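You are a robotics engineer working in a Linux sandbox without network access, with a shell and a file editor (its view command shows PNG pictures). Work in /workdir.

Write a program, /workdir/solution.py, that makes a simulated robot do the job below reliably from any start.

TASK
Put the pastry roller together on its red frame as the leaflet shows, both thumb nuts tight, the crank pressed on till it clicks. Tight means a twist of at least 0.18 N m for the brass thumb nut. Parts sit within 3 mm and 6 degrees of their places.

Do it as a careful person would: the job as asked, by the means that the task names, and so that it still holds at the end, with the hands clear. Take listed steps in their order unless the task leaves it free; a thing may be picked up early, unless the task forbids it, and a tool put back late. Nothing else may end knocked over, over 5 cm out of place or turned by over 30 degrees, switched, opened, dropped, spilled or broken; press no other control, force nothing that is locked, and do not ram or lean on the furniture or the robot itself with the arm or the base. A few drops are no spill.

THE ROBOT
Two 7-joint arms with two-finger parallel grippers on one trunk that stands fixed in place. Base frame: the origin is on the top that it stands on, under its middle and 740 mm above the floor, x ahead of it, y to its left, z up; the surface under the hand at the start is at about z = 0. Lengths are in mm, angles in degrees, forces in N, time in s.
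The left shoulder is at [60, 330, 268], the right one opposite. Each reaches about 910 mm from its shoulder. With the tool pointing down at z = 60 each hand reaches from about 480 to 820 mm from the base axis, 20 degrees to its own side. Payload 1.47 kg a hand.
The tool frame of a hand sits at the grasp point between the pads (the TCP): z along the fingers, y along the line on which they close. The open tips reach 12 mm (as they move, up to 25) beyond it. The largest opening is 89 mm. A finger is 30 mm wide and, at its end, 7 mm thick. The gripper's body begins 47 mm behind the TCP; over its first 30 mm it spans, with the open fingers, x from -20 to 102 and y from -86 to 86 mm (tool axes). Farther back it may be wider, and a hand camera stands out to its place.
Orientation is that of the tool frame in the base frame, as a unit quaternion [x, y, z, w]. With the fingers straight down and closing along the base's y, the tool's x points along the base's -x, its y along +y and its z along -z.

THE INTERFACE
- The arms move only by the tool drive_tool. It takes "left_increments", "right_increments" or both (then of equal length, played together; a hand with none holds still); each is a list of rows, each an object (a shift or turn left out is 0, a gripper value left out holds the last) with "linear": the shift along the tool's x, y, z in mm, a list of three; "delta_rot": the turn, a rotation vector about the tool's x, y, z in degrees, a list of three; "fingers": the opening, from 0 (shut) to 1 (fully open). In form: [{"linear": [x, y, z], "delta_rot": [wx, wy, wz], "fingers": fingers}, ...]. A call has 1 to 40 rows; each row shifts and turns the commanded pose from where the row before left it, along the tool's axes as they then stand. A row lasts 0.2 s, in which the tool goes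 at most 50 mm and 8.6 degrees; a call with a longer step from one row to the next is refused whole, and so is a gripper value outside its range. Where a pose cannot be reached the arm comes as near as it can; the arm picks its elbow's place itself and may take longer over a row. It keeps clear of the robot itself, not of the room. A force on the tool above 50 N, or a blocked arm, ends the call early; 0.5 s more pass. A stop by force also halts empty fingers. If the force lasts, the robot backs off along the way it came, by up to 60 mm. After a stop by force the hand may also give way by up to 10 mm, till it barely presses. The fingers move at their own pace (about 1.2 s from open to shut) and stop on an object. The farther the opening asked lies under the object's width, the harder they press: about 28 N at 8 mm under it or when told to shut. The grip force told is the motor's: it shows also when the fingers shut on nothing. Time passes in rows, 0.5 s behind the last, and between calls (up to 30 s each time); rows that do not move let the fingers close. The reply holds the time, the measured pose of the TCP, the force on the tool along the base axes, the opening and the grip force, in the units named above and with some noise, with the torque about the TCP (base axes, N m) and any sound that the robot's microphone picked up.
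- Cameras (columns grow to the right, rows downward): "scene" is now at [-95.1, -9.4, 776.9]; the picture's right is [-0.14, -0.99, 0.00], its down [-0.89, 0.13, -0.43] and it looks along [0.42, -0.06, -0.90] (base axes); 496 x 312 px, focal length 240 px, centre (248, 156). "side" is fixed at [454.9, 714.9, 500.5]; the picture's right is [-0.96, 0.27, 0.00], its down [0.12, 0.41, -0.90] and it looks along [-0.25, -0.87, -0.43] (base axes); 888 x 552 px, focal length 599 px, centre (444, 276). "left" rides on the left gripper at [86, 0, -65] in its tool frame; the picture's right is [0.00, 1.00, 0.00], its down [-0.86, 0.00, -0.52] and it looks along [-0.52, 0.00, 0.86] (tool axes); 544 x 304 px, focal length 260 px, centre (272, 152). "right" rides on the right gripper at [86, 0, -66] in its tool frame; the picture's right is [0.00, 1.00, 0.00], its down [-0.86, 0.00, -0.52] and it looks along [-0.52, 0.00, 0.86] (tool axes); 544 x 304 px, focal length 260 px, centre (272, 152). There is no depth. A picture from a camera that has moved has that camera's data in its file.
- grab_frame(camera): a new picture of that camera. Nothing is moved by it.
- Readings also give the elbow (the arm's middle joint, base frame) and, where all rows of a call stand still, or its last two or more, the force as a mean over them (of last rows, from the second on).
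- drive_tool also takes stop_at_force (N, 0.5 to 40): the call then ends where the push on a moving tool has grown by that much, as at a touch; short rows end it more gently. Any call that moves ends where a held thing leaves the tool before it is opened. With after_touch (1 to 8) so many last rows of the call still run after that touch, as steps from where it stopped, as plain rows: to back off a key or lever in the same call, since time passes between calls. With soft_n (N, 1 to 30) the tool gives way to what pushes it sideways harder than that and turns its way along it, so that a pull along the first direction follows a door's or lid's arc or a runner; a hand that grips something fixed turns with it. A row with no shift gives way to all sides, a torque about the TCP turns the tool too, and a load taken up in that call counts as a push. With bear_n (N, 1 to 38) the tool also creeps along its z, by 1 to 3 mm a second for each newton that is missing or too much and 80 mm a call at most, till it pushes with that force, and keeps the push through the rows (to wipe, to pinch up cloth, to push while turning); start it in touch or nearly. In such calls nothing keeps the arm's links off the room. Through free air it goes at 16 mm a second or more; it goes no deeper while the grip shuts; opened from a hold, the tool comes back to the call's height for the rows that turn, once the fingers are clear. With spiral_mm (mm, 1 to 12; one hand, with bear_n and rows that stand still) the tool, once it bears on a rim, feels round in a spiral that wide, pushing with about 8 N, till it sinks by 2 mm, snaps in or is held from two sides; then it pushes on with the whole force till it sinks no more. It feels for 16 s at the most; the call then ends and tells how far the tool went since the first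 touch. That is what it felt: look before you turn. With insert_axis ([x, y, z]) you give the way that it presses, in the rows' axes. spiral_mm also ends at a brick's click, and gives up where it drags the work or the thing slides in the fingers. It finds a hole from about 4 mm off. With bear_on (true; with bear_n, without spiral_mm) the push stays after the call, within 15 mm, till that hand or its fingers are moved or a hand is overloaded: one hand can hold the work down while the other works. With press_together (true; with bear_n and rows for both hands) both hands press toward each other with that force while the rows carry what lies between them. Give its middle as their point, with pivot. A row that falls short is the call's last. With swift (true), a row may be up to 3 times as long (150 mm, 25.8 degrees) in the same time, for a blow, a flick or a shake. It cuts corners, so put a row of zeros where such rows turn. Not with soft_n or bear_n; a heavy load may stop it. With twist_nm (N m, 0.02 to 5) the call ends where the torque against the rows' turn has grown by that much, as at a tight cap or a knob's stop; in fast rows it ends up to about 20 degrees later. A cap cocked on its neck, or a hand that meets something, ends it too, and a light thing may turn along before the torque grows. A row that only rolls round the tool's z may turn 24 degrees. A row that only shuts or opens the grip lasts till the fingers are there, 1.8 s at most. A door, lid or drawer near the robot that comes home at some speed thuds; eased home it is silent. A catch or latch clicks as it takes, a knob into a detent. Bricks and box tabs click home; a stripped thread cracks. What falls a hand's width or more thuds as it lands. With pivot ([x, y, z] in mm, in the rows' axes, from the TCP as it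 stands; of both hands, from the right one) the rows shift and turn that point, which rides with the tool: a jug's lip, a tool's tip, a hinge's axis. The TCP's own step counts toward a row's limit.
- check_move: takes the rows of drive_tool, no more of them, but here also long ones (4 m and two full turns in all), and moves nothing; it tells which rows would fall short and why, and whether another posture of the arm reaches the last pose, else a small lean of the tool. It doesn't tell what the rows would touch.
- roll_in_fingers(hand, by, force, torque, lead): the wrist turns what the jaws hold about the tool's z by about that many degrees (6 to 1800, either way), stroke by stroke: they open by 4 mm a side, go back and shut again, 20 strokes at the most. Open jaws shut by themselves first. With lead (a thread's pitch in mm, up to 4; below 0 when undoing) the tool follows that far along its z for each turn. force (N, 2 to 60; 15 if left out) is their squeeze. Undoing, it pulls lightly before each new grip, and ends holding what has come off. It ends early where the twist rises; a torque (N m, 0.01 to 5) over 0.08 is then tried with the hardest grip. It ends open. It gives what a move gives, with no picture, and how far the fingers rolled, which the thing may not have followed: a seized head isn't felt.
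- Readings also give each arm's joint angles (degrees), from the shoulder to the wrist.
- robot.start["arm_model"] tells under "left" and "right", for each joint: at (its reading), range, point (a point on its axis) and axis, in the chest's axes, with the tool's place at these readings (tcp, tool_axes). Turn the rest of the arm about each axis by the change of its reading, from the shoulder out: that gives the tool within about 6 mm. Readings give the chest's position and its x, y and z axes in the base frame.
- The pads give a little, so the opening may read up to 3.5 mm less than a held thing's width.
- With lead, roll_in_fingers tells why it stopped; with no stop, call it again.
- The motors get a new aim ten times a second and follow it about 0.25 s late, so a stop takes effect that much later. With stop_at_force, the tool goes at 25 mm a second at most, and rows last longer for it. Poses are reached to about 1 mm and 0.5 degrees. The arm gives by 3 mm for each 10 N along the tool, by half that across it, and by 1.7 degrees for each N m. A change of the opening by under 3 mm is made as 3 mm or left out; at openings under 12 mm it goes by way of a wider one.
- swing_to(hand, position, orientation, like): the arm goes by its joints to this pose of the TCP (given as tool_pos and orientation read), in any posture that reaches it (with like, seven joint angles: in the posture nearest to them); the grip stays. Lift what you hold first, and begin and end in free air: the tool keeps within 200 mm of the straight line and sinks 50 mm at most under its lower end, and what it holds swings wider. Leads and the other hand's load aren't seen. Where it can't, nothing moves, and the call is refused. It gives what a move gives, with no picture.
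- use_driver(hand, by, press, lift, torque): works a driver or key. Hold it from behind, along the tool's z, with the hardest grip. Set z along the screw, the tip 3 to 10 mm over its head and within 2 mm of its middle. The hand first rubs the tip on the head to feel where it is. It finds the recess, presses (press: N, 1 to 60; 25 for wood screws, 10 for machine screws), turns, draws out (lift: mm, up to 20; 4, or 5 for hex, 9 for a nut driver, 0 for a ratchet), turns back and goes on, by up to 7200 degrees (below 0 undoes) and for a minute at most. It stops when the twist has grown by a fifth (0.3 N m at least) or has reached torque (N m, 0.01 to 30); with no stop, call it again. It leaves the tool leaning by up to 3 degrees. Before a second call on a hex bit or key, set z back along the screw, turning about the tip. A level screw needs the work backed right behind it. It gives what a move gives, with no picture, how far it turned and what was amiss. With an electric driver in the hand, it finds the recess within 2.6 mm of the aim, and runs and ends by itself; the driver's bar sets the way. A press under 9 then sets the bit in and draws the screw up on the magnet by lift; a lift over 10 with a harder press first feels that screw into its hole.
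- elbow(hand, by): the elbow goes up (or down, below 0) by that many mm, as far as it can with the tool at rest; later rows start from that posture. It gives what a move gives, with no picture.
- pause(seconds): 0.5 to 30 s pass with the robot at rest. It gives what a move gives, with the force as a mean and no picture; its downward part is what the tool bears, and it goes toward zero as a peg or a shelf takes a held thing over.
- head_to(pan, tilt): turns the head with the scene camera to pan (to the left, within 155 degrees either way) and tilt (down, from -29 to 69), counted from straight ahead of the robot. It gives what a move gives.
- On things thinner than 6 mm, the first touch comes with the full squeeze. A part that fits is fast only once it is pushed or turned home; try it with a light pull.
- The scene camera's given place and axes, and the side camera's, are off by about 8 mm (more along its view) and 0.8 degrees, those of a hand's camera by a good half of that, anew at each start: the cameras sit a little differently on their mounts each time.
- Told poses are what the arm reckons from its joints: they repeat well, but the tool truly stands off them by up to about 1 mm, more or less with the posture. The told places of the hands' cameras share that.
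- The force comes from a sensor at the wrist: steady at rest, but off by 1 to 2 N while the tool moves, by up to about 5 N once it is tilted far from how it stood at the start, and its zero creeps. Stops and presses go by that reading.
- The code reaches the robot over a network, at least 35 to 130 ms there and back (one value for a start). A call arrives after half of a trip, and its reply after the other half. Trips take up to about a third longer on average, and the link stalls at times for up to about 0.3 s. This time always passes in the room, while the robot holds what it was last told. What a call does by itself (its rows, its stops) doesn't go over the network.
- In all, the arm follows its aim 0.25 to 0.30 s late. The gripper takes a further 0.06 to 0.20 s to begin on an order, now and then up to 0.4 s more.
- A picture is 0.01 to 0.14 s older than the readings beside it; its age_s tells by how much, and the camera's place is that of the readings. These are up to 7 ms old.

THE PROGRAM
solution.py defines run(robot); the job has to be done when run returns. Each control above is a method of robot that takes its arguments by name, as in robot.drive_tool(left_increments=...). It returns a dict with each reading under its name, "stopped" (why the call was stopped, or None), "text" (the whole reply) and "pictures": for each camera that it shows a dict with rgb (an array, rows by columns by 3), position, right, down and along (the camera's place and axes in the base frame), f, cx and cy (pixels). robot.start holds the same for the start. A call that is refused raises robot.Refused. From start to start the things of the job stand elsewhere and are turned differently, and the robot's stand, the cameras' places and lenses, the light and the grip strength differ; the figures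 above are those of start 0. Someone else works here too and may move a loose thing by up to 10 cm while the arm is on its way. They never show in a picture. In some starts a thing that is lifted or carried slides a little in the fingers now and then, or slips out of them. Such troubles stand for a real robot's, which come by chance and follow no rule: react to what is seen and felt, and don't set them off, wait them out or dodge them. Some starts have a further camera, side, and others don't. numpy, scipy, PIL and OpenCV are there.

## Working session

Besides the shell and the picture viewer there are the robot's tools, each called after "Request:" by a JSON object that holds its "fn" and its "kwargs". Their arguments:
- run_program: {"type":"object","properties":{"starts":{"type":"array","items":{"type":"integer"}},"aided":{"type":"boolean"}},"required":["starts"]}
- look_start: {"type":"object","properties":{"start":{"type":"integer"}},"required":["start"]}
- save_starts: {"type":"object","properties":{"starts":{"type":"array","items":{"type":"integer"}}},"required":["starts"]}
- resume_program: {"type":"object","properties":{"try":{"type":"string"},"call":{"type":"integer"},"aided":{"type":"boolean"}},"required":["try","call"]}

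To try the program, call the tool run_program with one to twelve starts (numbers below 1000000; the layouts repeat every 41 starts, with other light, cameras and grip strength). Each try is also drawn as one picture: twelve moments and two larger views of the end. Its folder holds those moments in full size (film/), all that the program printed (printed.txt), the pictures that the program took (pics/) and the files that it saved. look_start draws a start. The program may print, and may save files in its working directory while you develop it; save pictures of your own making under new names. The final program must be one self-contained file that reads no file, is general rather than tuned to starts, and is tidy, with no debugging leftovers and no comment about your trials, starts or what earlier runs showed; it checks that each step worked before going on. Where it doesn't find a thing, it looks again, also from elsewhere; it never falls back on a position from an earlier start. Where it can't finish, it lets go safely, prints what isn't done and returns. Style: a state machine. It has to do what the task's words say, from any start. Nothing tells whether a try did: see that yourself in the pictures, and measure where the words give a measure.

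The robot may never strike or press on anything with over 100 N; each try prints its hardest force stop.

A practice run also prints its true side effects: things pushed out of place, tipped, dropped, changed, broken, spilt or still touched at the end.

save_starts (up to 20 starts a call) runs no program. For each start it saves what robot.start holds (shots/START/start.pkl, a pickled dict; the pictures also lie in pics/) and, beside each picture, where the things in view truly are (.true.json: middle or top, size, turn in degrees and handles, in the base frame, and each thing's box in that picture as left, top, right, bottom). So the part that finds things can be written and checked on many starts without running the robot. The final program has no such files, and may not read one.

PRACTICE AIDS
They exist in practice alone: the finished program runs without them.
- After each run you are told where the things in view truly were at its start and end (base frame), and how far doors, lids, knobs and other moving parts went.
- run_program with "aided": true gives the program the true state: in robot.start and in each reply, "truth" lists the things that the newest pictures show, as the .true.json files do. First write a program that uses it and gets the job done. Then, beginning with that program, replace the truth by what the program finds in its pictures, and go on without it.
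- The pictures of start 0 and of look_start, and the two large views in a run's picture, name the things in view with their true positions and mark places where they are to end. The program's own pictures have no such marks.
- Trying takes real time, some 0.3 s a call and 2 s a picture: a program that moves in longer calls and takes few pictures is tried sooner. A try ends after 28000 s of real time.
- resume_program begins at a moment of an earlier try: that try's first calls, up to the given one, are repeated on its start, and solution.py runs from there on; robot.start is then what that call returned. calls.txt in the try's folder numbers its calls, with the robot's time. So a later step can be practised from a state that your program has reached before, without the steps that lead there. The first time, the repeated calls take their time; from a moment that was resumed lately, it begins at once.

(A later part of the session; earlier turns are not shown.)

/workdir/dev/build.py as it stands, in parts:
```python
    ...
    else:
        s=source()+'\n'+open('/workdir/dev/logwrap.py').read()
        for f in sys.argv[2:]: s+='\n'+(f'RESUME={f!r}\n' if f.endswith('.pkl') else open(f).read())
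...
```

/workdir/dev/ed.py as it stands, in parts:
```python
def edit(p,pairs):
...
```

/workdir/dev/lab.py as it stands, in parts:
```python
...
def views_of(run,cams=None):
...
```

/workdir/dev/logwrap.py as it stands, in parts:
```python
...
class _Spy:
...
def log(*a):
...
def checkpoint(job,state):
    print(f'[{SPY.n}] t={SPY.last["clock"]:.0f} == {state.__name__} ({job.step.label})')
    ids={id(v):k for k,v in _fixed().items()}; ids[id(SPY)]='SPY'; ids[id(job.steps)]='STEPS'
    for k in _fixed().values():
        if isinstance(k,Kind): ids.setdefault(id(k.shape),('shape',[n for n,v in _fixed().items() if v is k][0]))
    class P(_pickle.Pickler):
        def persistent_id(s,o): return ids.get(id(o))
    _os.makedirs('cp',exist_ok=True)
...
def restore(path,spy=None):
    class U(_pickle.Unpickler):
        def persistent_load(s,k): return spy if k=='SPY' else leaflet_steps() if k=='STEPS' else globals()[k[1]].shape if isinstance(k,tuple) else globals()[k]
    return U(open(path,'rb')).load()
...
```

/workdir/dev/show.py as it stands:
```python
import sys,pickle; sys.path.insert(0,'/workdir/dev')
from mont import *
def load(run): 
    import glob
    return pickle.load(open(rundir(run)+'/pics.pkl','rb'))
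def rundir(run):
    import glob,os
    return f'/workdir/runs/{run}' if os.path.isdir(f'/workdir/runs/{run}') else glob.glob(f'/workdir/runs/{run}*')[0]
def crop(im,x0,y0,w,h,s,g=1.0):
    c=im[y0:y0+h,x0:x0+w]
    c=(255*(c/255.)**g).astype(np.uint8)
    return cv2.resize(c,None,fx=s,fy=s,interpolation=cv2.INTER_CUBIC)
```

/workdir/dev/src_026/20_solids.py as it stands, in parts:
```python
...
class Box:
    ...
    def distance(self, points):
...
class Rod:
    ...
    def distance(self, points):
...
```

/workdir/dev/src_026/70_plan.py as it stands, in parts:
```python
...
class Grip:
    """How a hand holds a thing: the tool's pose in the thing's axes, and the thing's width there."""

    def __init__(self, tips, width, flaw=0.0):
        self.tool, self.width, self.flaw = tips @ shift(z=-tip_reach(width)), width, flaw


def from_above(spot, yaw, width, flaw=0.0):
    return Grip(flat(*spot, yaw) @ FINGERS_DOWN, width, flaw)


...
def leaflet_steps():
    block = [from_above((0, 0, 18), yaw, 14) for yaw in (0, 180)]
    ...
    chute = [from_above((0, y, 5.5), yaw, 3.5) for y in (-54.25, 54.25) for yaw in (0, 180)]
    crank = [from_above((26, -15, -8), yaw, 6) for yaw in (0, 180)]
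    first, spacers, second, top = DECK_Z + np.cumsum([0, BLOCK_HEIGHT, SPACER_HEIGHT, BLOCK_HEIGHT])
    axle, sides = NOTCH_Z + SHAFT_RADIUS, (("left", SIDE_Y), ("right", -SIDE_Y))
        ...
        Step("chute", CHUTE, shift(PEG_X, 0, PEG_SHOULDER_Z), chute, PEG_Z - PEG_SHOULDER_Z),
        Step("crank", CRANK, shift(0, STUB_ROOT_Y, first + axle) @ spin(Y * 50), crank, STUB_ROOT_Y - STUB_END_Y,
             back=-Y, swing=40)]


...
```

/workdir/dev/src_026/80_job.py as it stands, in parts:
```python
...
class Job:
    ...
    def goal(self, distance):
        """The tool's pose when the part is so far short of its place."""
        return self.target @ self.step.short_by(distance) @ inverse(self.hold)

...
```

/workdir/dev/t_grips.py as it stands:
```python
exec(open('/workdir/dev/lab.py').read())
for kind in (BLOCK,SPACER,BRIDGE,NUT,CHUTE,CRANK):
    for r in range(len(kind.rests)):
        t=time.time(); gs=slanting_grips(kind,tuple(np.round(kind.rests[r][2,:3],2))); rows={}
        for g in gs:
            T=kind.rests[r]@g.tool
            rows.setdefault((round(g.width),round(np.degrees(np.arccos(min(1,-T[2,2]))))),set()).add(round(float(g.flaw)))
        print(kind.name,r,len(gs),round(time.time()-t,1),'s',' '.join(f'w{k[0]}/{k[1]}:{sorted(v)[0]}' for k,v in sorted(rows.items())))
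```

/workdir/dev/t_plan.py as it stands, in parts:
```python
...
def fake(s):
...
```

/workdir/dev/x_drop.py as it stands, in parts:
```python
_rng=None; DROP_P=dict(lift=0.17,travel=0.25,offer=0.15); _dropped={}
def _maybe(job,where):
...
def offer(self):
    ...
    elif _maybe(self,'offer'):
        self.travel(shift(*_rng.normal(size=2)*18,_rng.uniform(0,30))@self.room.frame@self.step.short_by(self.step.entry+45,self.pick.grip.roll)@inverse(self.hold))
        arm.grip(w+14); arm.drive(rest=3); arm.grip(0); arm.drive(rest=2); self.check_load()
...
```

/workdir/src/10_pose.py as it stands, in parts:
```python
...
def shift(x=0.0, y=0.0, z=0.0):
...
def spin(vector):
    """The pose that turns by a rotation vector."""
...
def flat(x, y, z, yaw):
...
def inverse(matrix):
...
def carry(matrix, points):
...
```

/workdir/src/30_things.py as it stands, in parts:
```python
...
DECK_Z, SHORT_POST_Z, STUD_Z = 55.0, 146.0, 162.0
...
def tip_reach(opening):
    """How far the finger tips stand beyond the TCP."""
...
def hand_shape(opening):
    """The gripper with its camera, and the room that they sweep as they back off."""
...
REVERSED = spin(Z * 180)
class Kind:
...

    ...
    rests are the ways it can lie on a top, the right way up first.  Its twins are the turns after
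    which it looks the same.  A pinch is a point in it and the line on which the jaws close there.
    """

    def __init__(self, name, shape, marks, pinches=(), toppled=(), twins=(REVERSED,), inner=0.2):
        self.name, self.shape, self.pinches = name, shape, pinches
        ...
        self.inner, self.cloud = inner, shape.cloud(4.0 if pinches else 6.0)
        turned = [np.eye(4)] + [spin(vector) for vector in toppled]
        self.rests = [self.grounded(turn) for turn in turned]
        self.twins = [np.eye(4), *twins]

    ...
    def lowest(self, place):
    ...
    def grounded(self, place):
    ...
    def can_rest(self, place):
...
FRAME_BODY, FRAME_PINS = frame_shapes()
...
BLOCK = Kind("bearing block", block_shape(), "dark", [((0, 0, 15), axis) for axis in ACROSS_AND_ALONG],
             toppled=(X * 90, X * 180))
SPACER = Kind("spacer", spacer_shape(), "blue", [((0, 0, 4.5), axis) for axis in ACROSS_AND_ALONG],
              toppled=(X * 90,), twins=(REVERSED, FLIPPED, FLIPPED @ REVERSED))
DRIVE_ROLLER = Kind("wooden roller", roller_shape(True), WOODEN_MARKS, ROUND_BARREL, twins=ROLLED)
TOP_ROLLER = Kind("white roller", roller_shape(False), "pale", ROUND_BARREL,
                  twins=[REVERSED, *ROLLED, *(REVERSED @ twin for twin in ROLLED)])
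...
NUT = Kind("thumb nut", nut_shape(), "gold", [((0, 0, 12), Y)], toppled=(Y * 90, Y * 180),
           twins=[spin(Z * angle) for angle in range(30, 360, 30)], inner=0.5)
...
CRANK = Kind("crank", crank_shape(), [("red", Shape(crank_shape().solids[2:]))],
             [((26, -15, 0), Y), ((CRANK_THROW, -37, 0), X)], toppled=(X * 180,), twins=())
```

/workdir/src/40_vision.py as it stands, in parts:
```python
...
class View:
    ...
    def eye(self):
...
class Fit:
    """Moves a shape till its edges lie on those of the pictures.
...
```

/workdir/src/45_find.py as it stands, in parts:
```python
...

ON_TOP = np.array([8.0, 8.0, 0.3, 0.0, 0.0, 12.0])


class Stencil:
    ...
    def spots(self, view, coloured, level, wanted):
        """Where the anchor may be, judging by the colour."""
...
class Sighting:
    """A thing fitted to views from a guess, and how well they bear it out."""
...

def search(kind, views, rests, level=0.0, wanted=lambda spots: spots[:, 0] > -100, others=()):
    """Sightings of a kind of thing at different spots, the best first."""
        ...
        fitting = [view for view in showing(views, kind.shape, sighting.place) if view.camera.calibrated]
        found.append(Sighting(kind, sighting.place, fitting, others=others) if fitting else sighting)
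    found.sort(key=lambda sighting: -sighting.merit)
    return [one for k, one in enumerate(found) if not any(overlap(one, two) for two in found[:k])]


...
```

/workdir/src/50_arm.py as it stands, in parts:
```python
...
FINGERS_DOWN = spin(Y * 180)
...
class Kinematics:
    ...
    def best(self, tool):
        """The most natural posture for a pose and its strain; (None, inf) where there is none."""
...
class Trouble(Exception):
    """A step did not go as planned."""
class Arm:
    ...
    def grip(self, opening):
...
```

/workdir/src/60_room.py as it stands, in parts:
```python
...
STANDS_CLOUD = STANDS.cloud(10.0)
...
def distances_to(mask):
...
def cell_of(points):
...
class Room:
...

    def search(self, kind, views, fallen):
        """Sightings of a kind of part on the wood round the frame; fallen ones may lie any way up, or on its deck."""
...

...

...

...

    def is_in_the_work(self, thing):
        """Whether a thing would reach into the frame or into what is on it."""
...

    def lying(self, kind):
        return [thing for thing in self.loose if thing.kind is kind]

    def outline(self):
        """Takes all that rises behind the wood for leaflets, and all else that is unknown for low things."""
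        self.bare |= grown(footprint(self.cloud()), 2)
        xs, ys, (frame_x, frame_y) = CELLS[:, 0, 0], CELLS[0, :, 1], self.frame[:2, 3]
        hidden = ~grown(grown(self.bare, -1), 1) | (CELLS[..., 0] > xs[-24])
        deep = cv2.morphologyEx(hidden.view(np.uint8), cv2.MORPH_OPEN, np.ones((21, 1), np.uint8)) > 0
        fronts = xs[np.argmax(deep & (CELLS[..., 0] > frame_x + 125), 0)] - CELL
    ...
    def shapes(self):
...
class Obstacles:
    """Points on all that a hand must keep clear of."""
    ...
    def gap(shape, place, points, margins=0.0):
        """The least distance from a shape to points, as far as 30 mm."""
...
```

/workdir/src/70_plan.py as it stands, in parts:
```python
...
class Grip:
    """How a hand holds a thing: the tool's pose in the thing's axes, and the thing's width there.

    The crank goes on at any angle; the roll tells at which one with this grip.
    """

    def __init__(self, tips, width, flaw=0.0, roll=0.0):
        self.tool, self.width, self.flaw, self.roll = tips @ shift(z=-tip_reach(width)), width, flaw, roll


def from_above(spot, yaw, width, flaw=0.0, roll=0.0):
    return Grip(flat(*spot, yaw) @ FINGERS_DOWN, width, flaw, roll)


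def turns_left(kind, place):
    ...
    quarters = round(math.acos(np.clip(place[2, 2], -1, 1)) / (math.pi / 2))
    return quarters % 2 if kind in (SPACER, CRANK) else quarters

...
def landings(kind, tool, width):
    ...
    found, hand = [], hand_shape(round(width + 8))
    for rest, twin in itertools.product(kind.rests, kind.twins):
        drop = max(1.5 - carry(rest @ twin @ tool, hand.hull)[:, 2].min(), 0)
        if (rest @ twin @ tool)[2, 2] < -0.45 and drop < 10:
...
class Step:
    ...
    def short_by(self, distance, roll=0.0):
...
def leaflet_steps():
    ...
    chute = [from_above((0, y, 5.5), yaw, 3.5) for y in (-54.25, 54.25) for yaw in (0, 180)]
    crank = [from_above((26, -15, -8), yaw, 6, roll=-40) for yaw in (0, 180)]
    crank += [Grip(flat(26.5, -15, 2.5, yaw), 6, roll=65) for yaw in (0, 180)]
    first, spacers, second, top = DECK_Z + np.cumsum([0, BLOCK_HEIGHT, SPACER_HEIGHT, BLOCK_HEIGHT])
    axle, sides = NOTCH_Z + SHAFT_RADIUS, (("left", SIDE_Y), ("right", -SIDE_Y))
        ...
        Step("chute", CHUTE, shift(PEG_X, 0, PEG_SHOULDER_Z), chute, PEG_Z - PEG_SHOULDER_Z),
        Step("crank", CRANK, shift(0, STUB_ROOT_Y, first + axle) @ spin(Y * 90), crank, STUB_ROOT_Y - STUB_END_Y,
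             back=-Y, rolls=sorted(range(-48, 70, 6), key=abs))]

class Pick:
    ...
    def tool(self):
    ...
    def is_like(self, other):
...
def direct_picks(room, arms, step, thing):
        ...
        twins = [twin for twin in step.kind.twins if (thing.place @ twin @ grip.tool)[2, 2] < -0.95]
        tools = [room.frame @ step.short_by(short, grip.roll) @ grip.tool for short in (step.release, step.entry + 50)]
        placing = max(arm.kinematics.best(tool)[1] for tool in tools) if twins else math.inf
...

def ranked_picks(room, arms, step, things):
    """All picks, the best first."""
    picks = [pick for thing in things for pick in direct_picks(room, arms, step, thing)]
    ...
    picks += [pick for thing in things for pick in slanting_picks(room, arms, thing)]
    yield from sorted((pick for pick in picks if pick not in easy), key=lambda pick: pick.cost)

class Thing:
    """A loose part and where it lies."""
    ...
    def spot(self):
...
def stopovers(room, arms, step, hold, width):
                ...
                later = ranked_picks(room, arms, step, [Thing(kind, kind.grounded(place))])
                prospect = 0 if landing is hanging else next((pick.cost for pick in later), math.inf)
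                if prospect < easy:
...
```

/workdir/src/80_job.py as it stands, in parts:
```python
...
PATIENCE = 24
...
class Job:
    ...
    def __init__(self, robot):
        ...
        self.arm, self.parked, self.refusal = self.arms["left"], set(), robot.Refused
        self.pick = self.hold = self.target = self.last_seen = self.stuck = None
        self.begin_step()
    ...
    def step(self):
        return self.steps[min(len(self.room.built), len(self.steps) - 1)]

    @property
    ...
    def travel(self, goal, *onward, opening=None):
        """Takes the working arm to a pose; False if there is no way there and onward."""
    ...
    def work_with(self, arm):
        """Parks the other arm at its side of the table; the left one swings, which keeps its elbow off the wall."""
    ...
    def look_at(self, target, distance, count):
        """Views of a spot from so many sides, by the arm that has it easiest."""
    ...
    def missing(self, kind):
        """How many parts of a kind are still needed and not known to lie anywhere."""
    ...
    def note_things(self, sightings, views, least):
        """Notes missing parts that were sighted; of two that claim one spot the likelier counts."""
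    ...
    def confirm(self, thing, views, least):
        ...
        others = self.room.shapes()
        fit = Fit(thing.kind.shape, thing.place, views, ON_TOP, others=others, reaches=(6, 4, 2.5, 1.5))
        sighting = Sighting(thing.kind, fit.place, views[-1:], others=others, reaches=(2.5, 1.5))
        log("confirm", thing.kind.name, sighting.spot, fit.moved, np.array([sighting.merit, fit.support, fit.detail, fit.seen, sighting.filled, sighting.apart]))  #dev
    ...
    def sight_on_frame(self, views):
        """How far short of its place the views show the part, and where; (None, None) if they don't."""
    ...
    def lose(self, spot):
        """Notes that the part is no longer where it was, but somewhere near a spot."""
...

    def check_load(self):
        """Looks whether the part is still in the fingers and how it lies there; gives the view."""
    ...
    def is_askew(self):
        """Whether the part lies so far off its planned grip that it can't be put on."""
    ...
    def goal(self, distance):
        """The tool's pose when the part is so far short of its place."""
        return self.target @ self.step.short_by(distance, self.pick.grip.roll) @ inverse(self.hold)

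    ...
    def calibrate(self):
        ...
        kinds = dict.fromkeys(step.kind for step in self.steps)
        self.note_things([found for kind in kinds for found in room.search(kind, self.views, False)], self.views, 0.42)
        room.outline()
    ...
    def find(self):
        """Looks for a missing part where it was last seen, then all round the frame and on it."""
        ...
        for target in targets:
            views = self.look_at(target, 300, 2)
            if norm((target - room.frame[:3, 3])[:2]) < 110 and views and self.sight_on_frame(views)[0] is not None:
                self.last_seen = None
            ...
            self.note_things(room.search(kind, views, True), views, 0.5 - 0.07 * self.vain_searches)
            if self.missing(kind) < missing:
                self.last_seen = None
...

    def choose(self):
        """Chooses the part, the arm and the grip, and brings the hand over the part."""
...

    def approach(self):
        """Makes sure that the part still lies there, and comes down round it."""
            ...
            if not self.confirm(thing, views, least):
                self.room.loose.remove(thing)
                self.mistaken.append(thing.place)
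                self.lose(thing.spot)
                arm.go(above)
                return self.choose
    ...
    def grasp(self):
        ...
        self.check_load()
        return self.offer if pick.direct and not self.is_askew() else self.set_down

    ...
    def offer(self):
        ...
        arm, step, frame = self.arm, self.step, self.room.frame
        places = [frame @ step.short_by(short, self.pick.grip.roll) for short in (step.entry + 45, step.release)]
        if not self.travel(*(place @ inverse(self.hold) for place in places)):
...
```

View /workdir/pics/a.png

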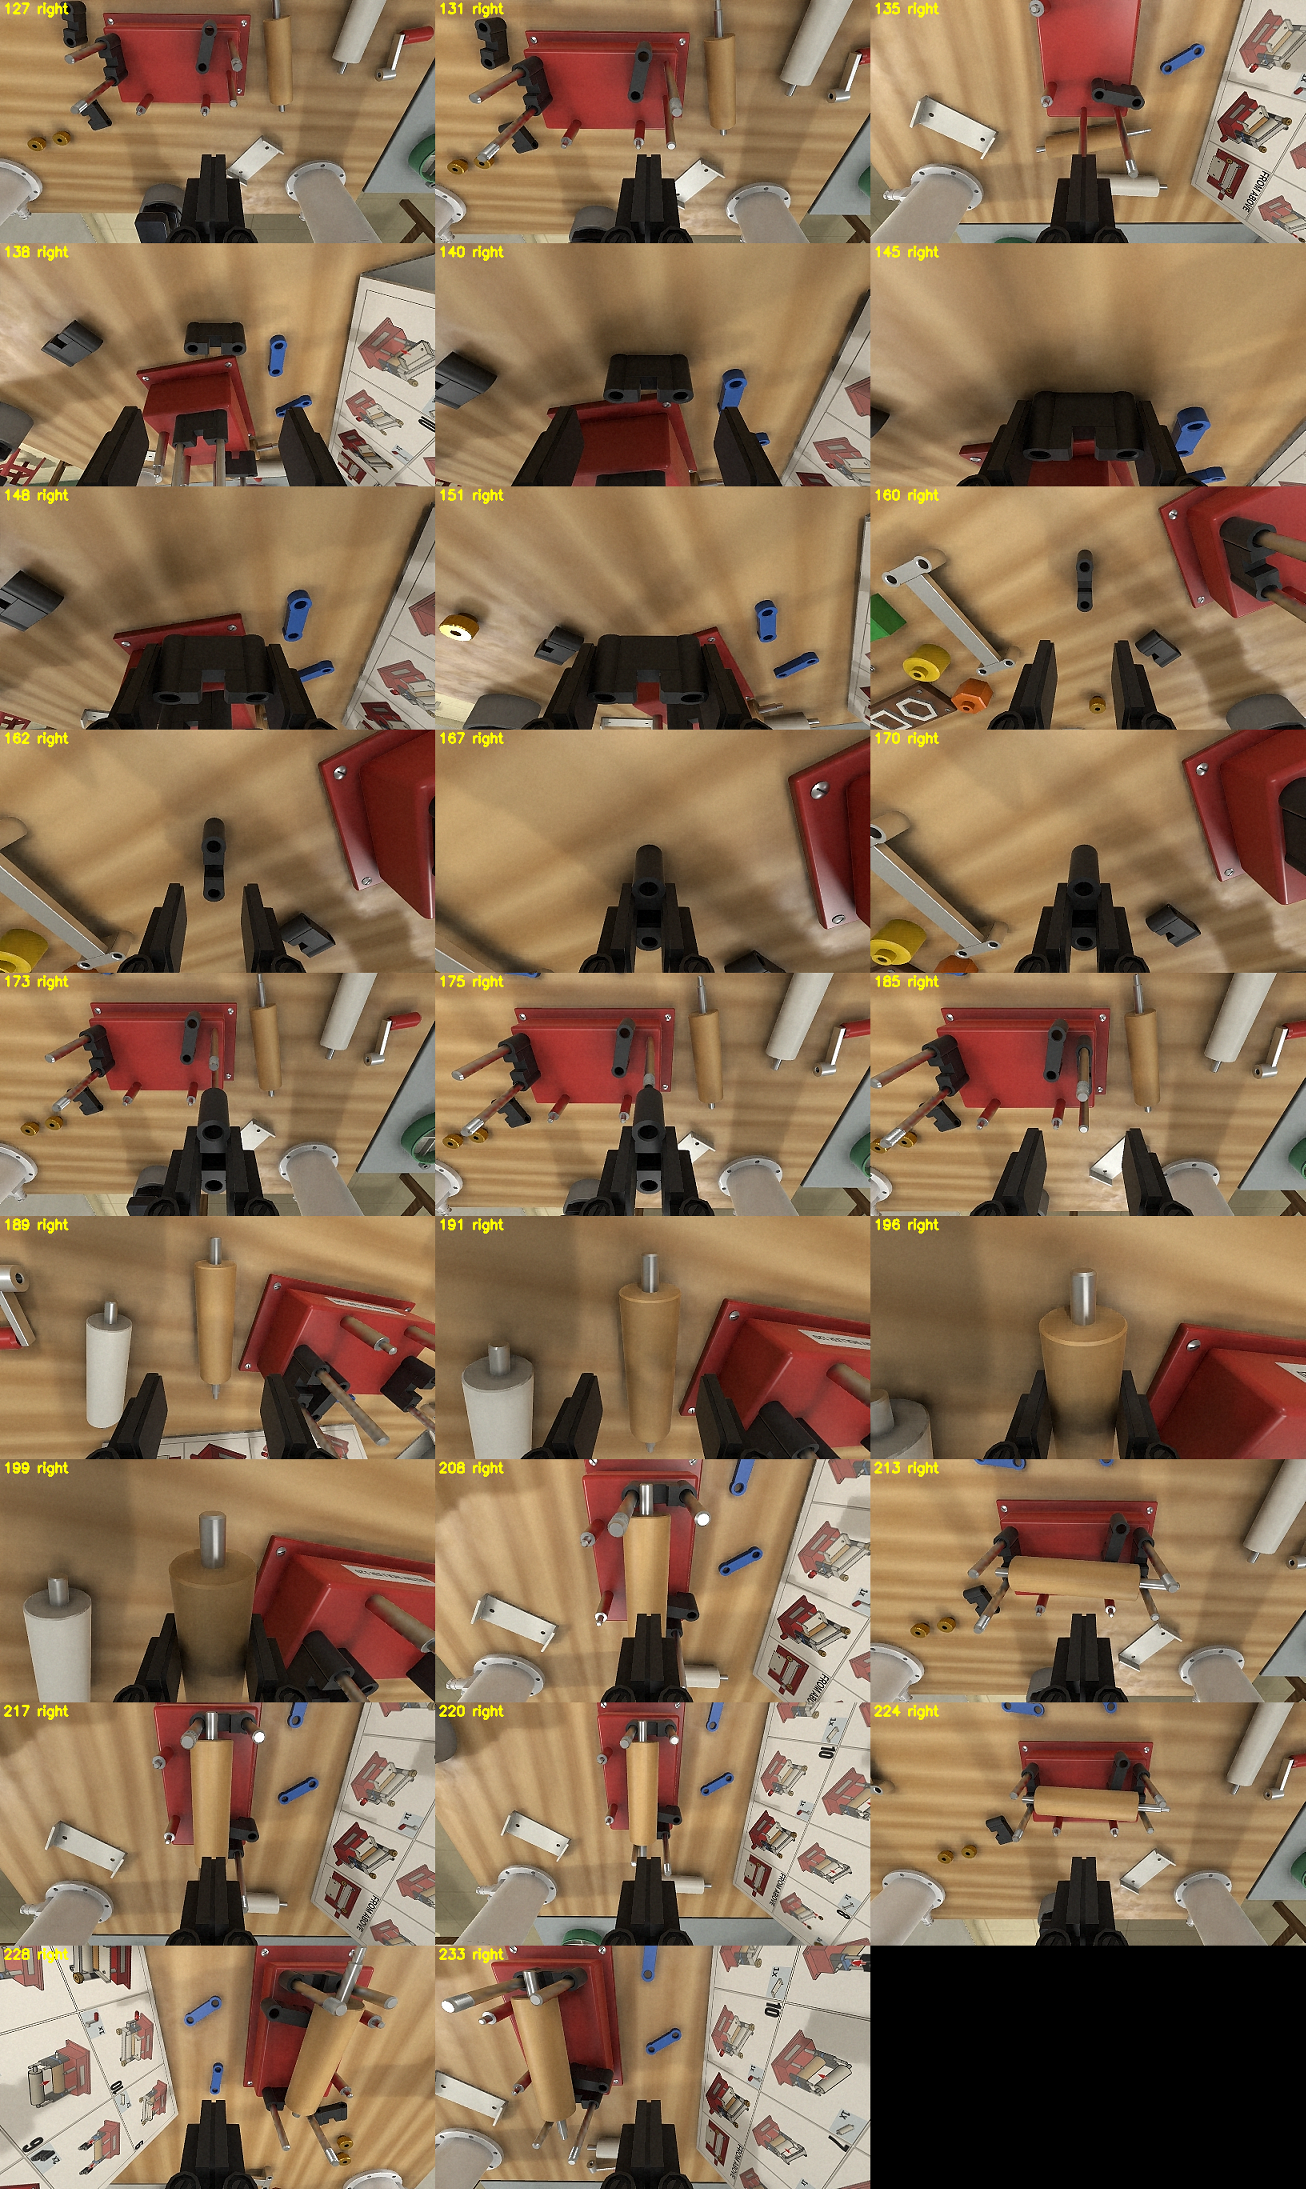

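```bash
cd /workdir && cat > /tmp/s.py <<'E'
exec(open('/workdir/dev/lab.py').read())
import glob
for d in sorted(glob.glob('/workdir/runs/0[12]*')):
    try: L=pickle.load(open(d+'/log.pkl','rb')); fr=[l for l in open(d+'/out.txt') if '] frame [' in l][0]
    except Exception: continue
    fr=np.array(fr.split('frame [')[1].split(']')[0].split(),float)
    for i,(n,name,kw,rd,t) in enumerate(L):
        if rd.get('stopped') and 'left the tool' in rd['stopped']:
            h='left' if 'left hand' in rd['stopped'] else 'right'
            if any('fingers' in r for r in kw.get(h+'_increments',[])): continue
            print(d.split('/')[-1],n,(np.array(rd[h+'_tool_pos'])-fr).round(),rd['stopped'][11:17],len(kw[h+'_increments']))
E
python3 /tmp/s.py
cat > /tmp/s.py <<'E'
exec(open('/workdir/dev/t_plan.py').read().split("if __name__")[0])
for s in (1,2,3,4,5,14,16,18,22,27,29,30):
    room,arms,dy=fake(s); steps=leaflet_steps(); room.loose=[]; room.built=[(t.kind,room.frame@t.place) for t in steps[:-1]]; step=steps[-1]; row=''
    for arm in arms:
        for g in step.grips:
            tools=[room.frame@step.short_by(x,g.roll)@g.tool for x in (0,60)]
            row+=' %s%d:%.1f/%.0f'%(arm.hand[0],g.roll,max(arm.kinematics.best(t)[1] for t in tools),Obstacles.gap(hand_shape(6),tools[0],STANDS_CLOUD))
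    print(s,room.frame[:2,3].round(),row)
E
python3 /tmp/s.py
```

```text
020_start5 283 [  26. -225.   90.] row 4  4
026_start1 413 [ 41. 189. 177.] row 7  8
026_start1 489 [-149. -210.   82.] row 4  4
026_start5 90 [ 39. 258.  94.] row 4  4
026_start8 463 [ -74. -220.  167.] row 9  15
027_start3 306 [  79. -169.  224.] row 8  12
027_start3 386 [221. 263.  85.] row 4  4
027_start3 444 [120. 239.  95.] row 14 15
027_start3 478 [132. 221.  40.] row 4  13
027_start3 488 [116. 218.  40.] row 3  12
027_start3 580 [-275. -307.   82.] row 4  4
027_start5 121 [  36. -158.   85.] row 4  4
027_start5 237 [-19. 141. 208.] row 7  12
027_start5 363 [140. 226. 145.] row 5  9
028_start14 557 [  78. -204.  145.] row 4  9
1 [340. -12.]  l-40:inf/30 l-40:inf/30 l65:0.2/30 l65:0.2/30 r-40:2.8/30 r-40:0.0/30 r65:3.4/30 r65:3.4/30
2 [ 340. -263.]  l-40:inf/30 l-40:inf/30 l65:inf/22 l65:inf/30 r-40:4.0/30 r-40:0.0/30 r65:inf/22 r65:inf/30
3 [ 340. -363.]  l-40:inf/30 l-40:inf/30 l65:inf/30 l65:inf/30 r-40:2.9/30 r-40:0.0/30 r65:4.2/30 r65:4.2/30
4 [340. -47.]  l-40:inf/30 l-40:inf/30 l65:0.2/30 l65:0.2/30 r-40:3.1/30 r-40:0.0/30 r65:inf/30 r65:inf/30
5 [ 290. -119.]  l-40:inf/30 l-40:inf/30 l65:0.2/30 l65:0.2/30 r-40:3.8/30 r-40:0.0/30 r65:inf/30 r65:inf/30
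14 [290. -16.]  l-40:0.8/30 l-40:0.2/30 l65:0.2/30 l65:0.2/30 r-40:2.8/30 r-40:0.1/30 r65:inf/30 r65:inf/30
16 [340. -68.]  l-40:inf/30 l-40:inf/30 l65:0.2/30 l65:0.2/30 r-40:3.3/30 r-40:0.0/30 r65:inf/30 r65:inf/30
18 [340. -65.]  l-40:inf/30 l-40:inf/30 l65:0.2/30 l65:0.2/30 r-40:3.3/30 r-40:0.0/30 r65:inf/30 r65:inf/30
22 [ 340. -255.]  l-40:inf/30 l-40:inf/30 l65:inf/19 l65:inf/30 r-40:4.1/30 r-40:0.0/30 r65:inf/19 r65:inf/30
27 [ 340. -258.]  l-40:inf/30 l-40:inf/30 l65:inf/20 l65:inf/30 r-40:4.1/30 r-40:0.0/30 r65:inf/20 r65:inf/30
29 [ 340. -264.]  l-40:inf/30 l-40:inf/30 l65:inf/23 l65:inf/30 r-40:4.0/30 r-40:0.0/30 r65:inf/23 r65:inf/30
30 [290. -14.]  l-40:0.8/30 l-40:0.2/30 l65:0.2/30 l65:0.2/30 r-40:2.8/30 r-40:0.1/30 r65:inf/30 r65:inf/30
```

```bash
cd /workdir && cat > /tmp/e.py <<'E'
exec(open('/workdir/dev/ed.py').read())
edit('30_things.py',[
("    after\n" if False else "    which it looks the same.  A pinch is a point in it and the line on which the jaws close there.\n",
 "    which it looks the same.  A pinch is a point in it and the line on which the jaws close there.\n    From a tipped pose it falls over to the right way up.\n"),
("toppled=(), twins=(REVERSED,), inner=0.2):","toppled=(), tipped=(), twins=(REVERSED,), inner=0.2):"),
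('''        turned = [np.eye(4)] + [spin(vector) for vector in toppled]
        self.rests = [self.grounded(turn) for turn in turned]
''','''        self.rests = [self.grounded(spin(vector)) for vector in (0 * Z, *toppled)]
        self.tipped = [self.grounded(spin(vector)) for vector in tipped]
'''),
("toppled=(X * 180,), twins=())","toppled=(X * 180,), tipped=(Y * -66,), twins=())"),
])
edit('45_find.py',[
("ON_TOP = np.array([8.0, 8.0, 0.3, 0.0, 0.0, 12.0])\n","ON_TOP = np.array([8.0, 8.0, 0.3, 0.0, 0.0, 12.0])\nASKEW = np.array([8.0, 8.0, 8.0, 8.0, 8.0, 12.0])\n"),
("wanted=lambda spots: spots[:, 0] > -100, others=()):","wanted=lambda spots: spots[:, 0] > -100, others=(), slack=ON_TOP):"),
("        found.append(Sighting(kind, sighting.place, fitting, others=others) if fitting else sighting)\n",
 "        reaches = (8, 6, 4, 2.5, 1.5, 1.5)[0 if slack is ASKEW else 2:]\n        found.append(Sighting(kind, sighting.place, fitting, slack, others, reaches=reaches) if fitting else sighting)\n"),
])
edit('60_room.py',[
(("    def search(self, kind","    def is_in_the_work"),'''    def search_table(self, kind, views, rests):
        """Sightings of a kind of part on or at the wood round the frame."""
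        near = distances_to(self.bare) < 45

        def on_wood(spots):
            return (spots[:, 0] > -30) & (np.abs(spots[:, 1] - self.frame[1, 3]) < 520) & near[cell_of(spots)]

        return search(kind, views, rests, 0.0, on_wood, self.shapes())

    def search_frame(self, kind, views, rests):
        """Sightings of a kind of part that has fallen on the frame's deck or on the work."""
        top = max([DECK_Z + 20] + [carry(place, built.shape.hull)[:, 2].max() for built, place in self.built])
        levels = [(DECK_Z, ON_TOP)] + [(level, ASKEW) for level in np.arange(DECK_Z + 5, top + 10, 13)]
        return [found for level, slack in levels
                for found in search(kind, views, rests, level, self.is_over_frame, self.shapes(), slack)]

    def is_over_frame(self, spots, margin=15):
        return FRAME_BODY.distance(carry(inverse(self.frame), spots * (1, 1, 0) + 40 * Z)) < margin

'''),
('''        return [thing for thing in self.loose if thing.kind is kind]
''','''        return [thing for thing in self.loose if thing.kind is kind]

    def neighbours(self, thing):
        """The loose parts that lie close to one, the closest first."""
        points = carry(thing.place, thing.kind.cloud)
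        gaps = [(Obstacles.gap(other.kind.shape, other.place, points), other) for other in self.loose if other is not thing]
        return [other for gap, other in sorted(gaps, key=first_of) if gap < 30]
'''),
])
edit('70_plan.py',[
('''    """How a hand holds a thing: the tool's pose in the thing's axes, and the thing's width there.

    The crank goes on at any angle; the roll tells at which one with this grip.
    """

    def __init__(self, tips, width, flaw=0.0, roll=0.0):
        self.tool, self.width, self.flaw, self.roll = tips @ shift(z=-tip_reach(width)), width, flaw, roll


def from_above(spot, yaw, width, flaw=0.0, roll=0.0):
    return Grip(flat(*spot, yaw) @ FINGERS_DOWN, width, flaw, roll)
''','''    """How a hand holds a thing: the tool's pose in the thing's axes, and the thing's width there."""

    def __init__(self, tips, width, flaw=0.0):
        self.tool, self.width, self.flaw = tips @ shift(z=-tip_reach(width)), width, flaw


def from_above(spot, yaw, width, flaw=0.0):
    return Grip(flat(*spot, yaw) @ FINGERS_DOWN, width, flaw)
'''),
("kind in (SPACER, CRANK)","kind is SPACER"),
("itertools.product(kind.rests, kind.twins):\n        drop","itertools.product(kind.rests + kind.tipped, kind.twins):\n        drop"),
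("6, roll=-40) for yaw in (0, 180)]\n    crank += [Grip(flat(26.5, -15, 2.5, yaw), 6, roll=65) for yaw in (0, 180)]\n","6) for yaw in (0, 180)]\n"),
("@ spin(Y * 90), crank,","@ spin(Y * 50), crank,"),
("rolls=sorted(range(-48, 70, 6), key=abs))","rolls=sorted(range(-2, 70, 6), key=lambda roll: abs(roll - 40)))"),
("step.short_by(short, grip.roll) @ grip.tool","step.short_by(short) @ grip.tool"),
('''def ranked_picks(room, arms, step, things):
    """All picks, the best first."""''','''def ranked_picks(room, arms, step, things, haste=0.0):
    """All picks, the best first; in haste, direct ones are preferred all the more."""'''),
("if pick not in easy), key=lambda pick: pick.cost)","if pick not in easy), key=lambda pick: pick.cost - haste * pick.direct)"),
("prospect = 0 if landing is hanging else next(","prospect = 0 if not kind.can_rest(landing) else next("),
])
edit('80_job.py',[
("self.step.short_by(distance, self.pick.grip.roll)","self.step.short_by(distance)"),
("step.short_by(short, self.pick.grip.roll)","step.short_by(short)"),
("room.search(kind, self.views, False)","room.search_table(kind, self.views, [0])"),
("self.last_seen = self.stuck = None","self.last_seen = self.stuck = self.errand = None"),
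('''        return self.steps[min(len(self.room.built), len(self.steps) - 1)]
''','''        """The step whose part is being handled: the next one, unless another's part is in the way."""
        return self.errand or self.steps[min(len(self.room.built), len(self.steps) - 1)]
'''),
(("            views = self.look_at(target, 300, 2)\n","            if self.missing(kind) < missing"),'''            views, rests = self.look_at(target, 300, 2), range(len(kind.rests))
            sightings = room.search_table(kind, views, rests)
            if views and room.is_over_frame(target, 50):
                if self.sight_on_frame(views)[0] is not None:
                    self.last_seen = None
                    return self.inspect
                sightings += room.search_frame(kind, views, rests) if len(views) > 1 else []
            self.note_things(sightings, views, 0.5 - 0.07 * self.vain_searches)
'''),
(("    def choose(self):","    def approach(self):"),'''    def reach_for(self, things):
        """Chooses one of some parts, the arm and the grip, and brings the hand over it; False if there is no way."""
        ruled_out = list(self.failed_picks)
        for pick in ranked_picks(self.room, self.both, self.step, things, haste=5 * self.setbacks):
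            if (pick.arm, pick.grip) not in self.failed_grips and not any(pick.is_like(other) for other in ruled_out):
                log("try", self.step.label, pick.direct, pick.arm.hand, pick.cost, pick.thing.spot, pick.tool[:3, 2], pick.opening)  #dev
                self.work_with(pick.arm)
                if self.travel(pick.tool @ shift(z=-105), pick.tool, opening=pick.opening):
                    self.pick = pick
                    return True
                ruled_out.append(pick)
        return False

    def choose(self):
        """Goes for a part of the next step; one that has fallen on the frame comes first."""
        self.errand = None
        kind = self.step.kind
        things = self.room.lying(kind)
        if self.setbacks >= PATIENCE:
            raise Trouble("it has been tried too often")
        if not things or self.last_seen is not None and self.missing(kind):
            return self.find
        self.last_seen = None
        fallen = [thing for thing in things if thing.spot[2] > DECK_Z]
        return self.approach if fallen and self.reach_for(fallen) or self.reach_for(things) else self.make_room

    def make_room(self):
        """Goes for a part that lies in the way of the one needed; else has that one looked at anew."""
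        things = self.room.lying(self.step.kind)
        if self.failed_picks or self.failed_grips:
            self.failed_picks, self.failed_grips = [], []
            raise Trouble("every way to take it has failed")
        for other in [other for thing in things for other in self.room.neighbours(thing)]:
            self.errand = next(step for step in self.steps if step.kind is other.kind)
            if self.reach_for([other]):
                return self.approach
        self.errand = None
        self.forget(things[0])
        raise Trouble("no hand can get at it")

'''),
('''                self.room.loose.remove(thing)
                self.mistaken.append(thing.place)
                self.lose(thing.spot)
''','''                self.forget(thing)
'''),
('''    def check_load(self):''','''    def forget(self, thing):
        """Notes that a loose part doesn't lie as it was taken to."""
        self.room.loose.remove(thing)
        self.mistaken.append(thing.place)
        self.lose(thing.spot)

    def check_load(self):'''),
("return self.offer if pick.direct and not self.is_askew() else self.set_down","return self.offer if pick.direct and not self.errand and not self.is_askew() else self.set_down"),
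("        fit = Fit(thing.kind.shape, thing.place, views, ON_TOP, others=others, reaches=(6, 4, 2.5, 1.5))\n",
 "        slack = ON_TOP if thing.kind.lowest(thing.place) < 1 else ASKEW / 4\n        fit = Fit(thing.kind.shape, thing.place, views, slack, others=others, reaches=(6, 4, 2.5, 1.5))\n"),
])
E
python3 /tmp/e.py; sed -i 's/,self.pick.grip.roll)/)/' dev/x_drop.py; python3 dev/t_grips.py | grep crank; cat > /tmp/s.py <<'E'
exec(open('/workdir/dev/lab.py').read())
import glob
run='028_start9'; cps=sorted(glob.glob(f'/workdir/runs/{run}/cp/*find.pkl')); job=restore(cps[2]); print(cps[2]); cams={h:a.camera for h,a in job.arms.items()}
V,_=views_of(run,cams); room=job.room
for ns,kind,nb in (((213,217),DRIVE_ROLLER,2),((220,224),DRIVE_ROLLER,2),((228,233),DRIVE_ROLLER,2),((131,135),BLOCK,1),((220,224),BLOCK,2),((220,224),TOP_ROLLER,2),((220,224),NUT,2)):
    vs=[v for v in V if v.n in ns]; b=room.built; room.built=b[:nb]; t=time.time()
    S=sorted(room.search_frame(kind,vs,range(len(kind.rests))),key=lambda s:-s.merit)
    print(ns,kind.name,round(time.time()-t,1))
    for s in S[:4]: print('   ',s.spot,s.place[:3,1],round(s.merit,2),room.is_in_the_work(s))
    room.built=b
    if kind is DRIVE_ROLLER and S:
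        p=next(ranked_picks(room,job.both,job.steps[2],[Thing(kind,S[0].place)]),None); print('  pick',p and (p.direct,p.cost,p.tool[:3,2]))
E
python3 /tmp/s.py
```

```text
crank 0 42 0.7 s w6/30:1 w6/38:2 w6/45:3 w6/50:3 w6/55:3 w19/0:2 w19/15:1 w19/30:3 w19/38:3 w19/45:6 w19/50:6 w19/55:8 w19/60:8
crank 1 41 0.7 s w6/30:21 w6/38:22 w6/45:23 w6/50:23 w6/55:3 w19/0:22 w19/15:21 w19/30:23 w19/38:23 w19/45:26 w19/50:26 w19/55:28 w19/60:28Traceback (most recent call last):
  File "/tmp/s.py", line 3, in <module>
    run='028_start9'; cps=sorted(glob.glob(f'/workdir/runs/{run}/cp/*find.pkl')); job=restore(cps[2]); print(cps[2]); cams={h:a.camera for h,a in job.arms.items()}
                                                                                      ~~~~~~~^^^^^^^^
  File "SRC", line 1998, in restore
AttributeError: Can't get attribute 'Refused' on <module '__main__' from '/tmp/s.py'>
```

```bash
cd /workdir && sed -i 's/tipped=(Y \* -66,)/tipped=(Y * -64, Y * -76)/' src/30_things.py && python3 - <<'E'
p='/workdir/dev/logwrap.py'; s=open(p).read()
s=s.replace("ids[id(SPY)]='SPY';","ids[id(SPY)]='SPY'; ids[id(SPY.Refused)]='REFUSED';")
s=s.replace("        def persistent_load(s,k): return spy if","        def find_class(s,m,n): return Exception if n=='Refused' else super().find_class(m,n)\n        def persistent_load(s,k): return (spy.Refused if spy else Exception) if k=='REFUSED' else spy if")
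open(p,'w').write(s)
E
python3 dev/t_grips.py | grep "crank 1"; python3 /tmp/s.py
```

```text
crank 1 42 0.7 s w6/30:21 w6/38:22 w6/45:3 w6/50:3 w6/55:3 w19/0:22 w19/15:21 w19/30:23 w19/38:23 w19/45:26 w19/50:26 w19/55:28 w19/60:28
/workdir/runs/028_start9/cp/0209_find.pkl
(213, 217) wooden roller 1.3
    [330.06 -70.29 100.65] [ 0.01  0.99 -0.11] 0.89 False
    [330.02 -76.39 101.38] [ 0.01  0.99 -0.11] 0.61 False
    [319.33 -75.36  84.17] [ 0.04  1.   -0.02] 0.3 False
  pick (True, np.float64(0.21325143730193996), array([-0.19, -0.11, -0.98]))
(220, 224) wooden roller 1.7
    [329.86 -70.53 100.54] [ 0.01  0.99 -0.11] 0.77 False
    [329.91 -70.4  100.65] [ 0.01  0.99 -0.11] 0.76 False
    [329.9  -70.4  100.62] [ 0.01  0.99 -0.11] 0.76 False
    [317.77 -63.47  72.76] [ 0.09  1.   -0.  ] 0.25 True
  pick (True, np.float64(0.22876397190375153), array([-0.19, -0.1 , -0.98]))
(228, 233) wooden roller 1.4
    [330.14 -70.25 100.34] [ 0.01  0.99 -0.11] 0.81 False
    [329.93 -71.42 100.15] [ 0.02  1.   -0.1 ] 0.77 False
  pick (True, np.float64(0.2168859719817627), array([-0.19, -0.11, -0.98]))
(131, 135) bearing block 5.1
    [ 356.1  -101.42   70.32] [-0.21 -0.98  0.  ] 0.93 False
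    [ 356.1  -101.42   70.34] [-0.21 -0.98  0.  ] 0.93 False
    [ 356.1  -101.44   70.11] [-0.21 -0.98  0.  ] 0.93 False
    [339.36  10.62  69.88] [ 0.01 -1.   -0.  ] 0.9 True
(220, 224) bearing block 5.7
    [339.66  10.5   69.91] [ 0.01 -1.    0.  ] 0.71 True
    [ 358.83 -116.49   69.07] [-0.6  0.8  0. ] 0.67 True
    [ 358.86 -116.48   69.96] [-0.6  0.8  0. ] 0.64 True
    [341.02  10.15  76.76] [ 0.05  1.   -0.02] 0.64 True
(220, 224) white roller 0.1
(220, 224) thumb nut 0.2
```

```bash
cd /workdir && sed -i 's/DROP_P=dict(lift=0.17,travel=0.25,offer=0.15)/DROP_P=dict(lift=0.12,travel=0.25,offer=0.2)/' dev/x_drop.py && python3 dev/build.py dev dev/x_drop.py
```

```text
(no output)
```

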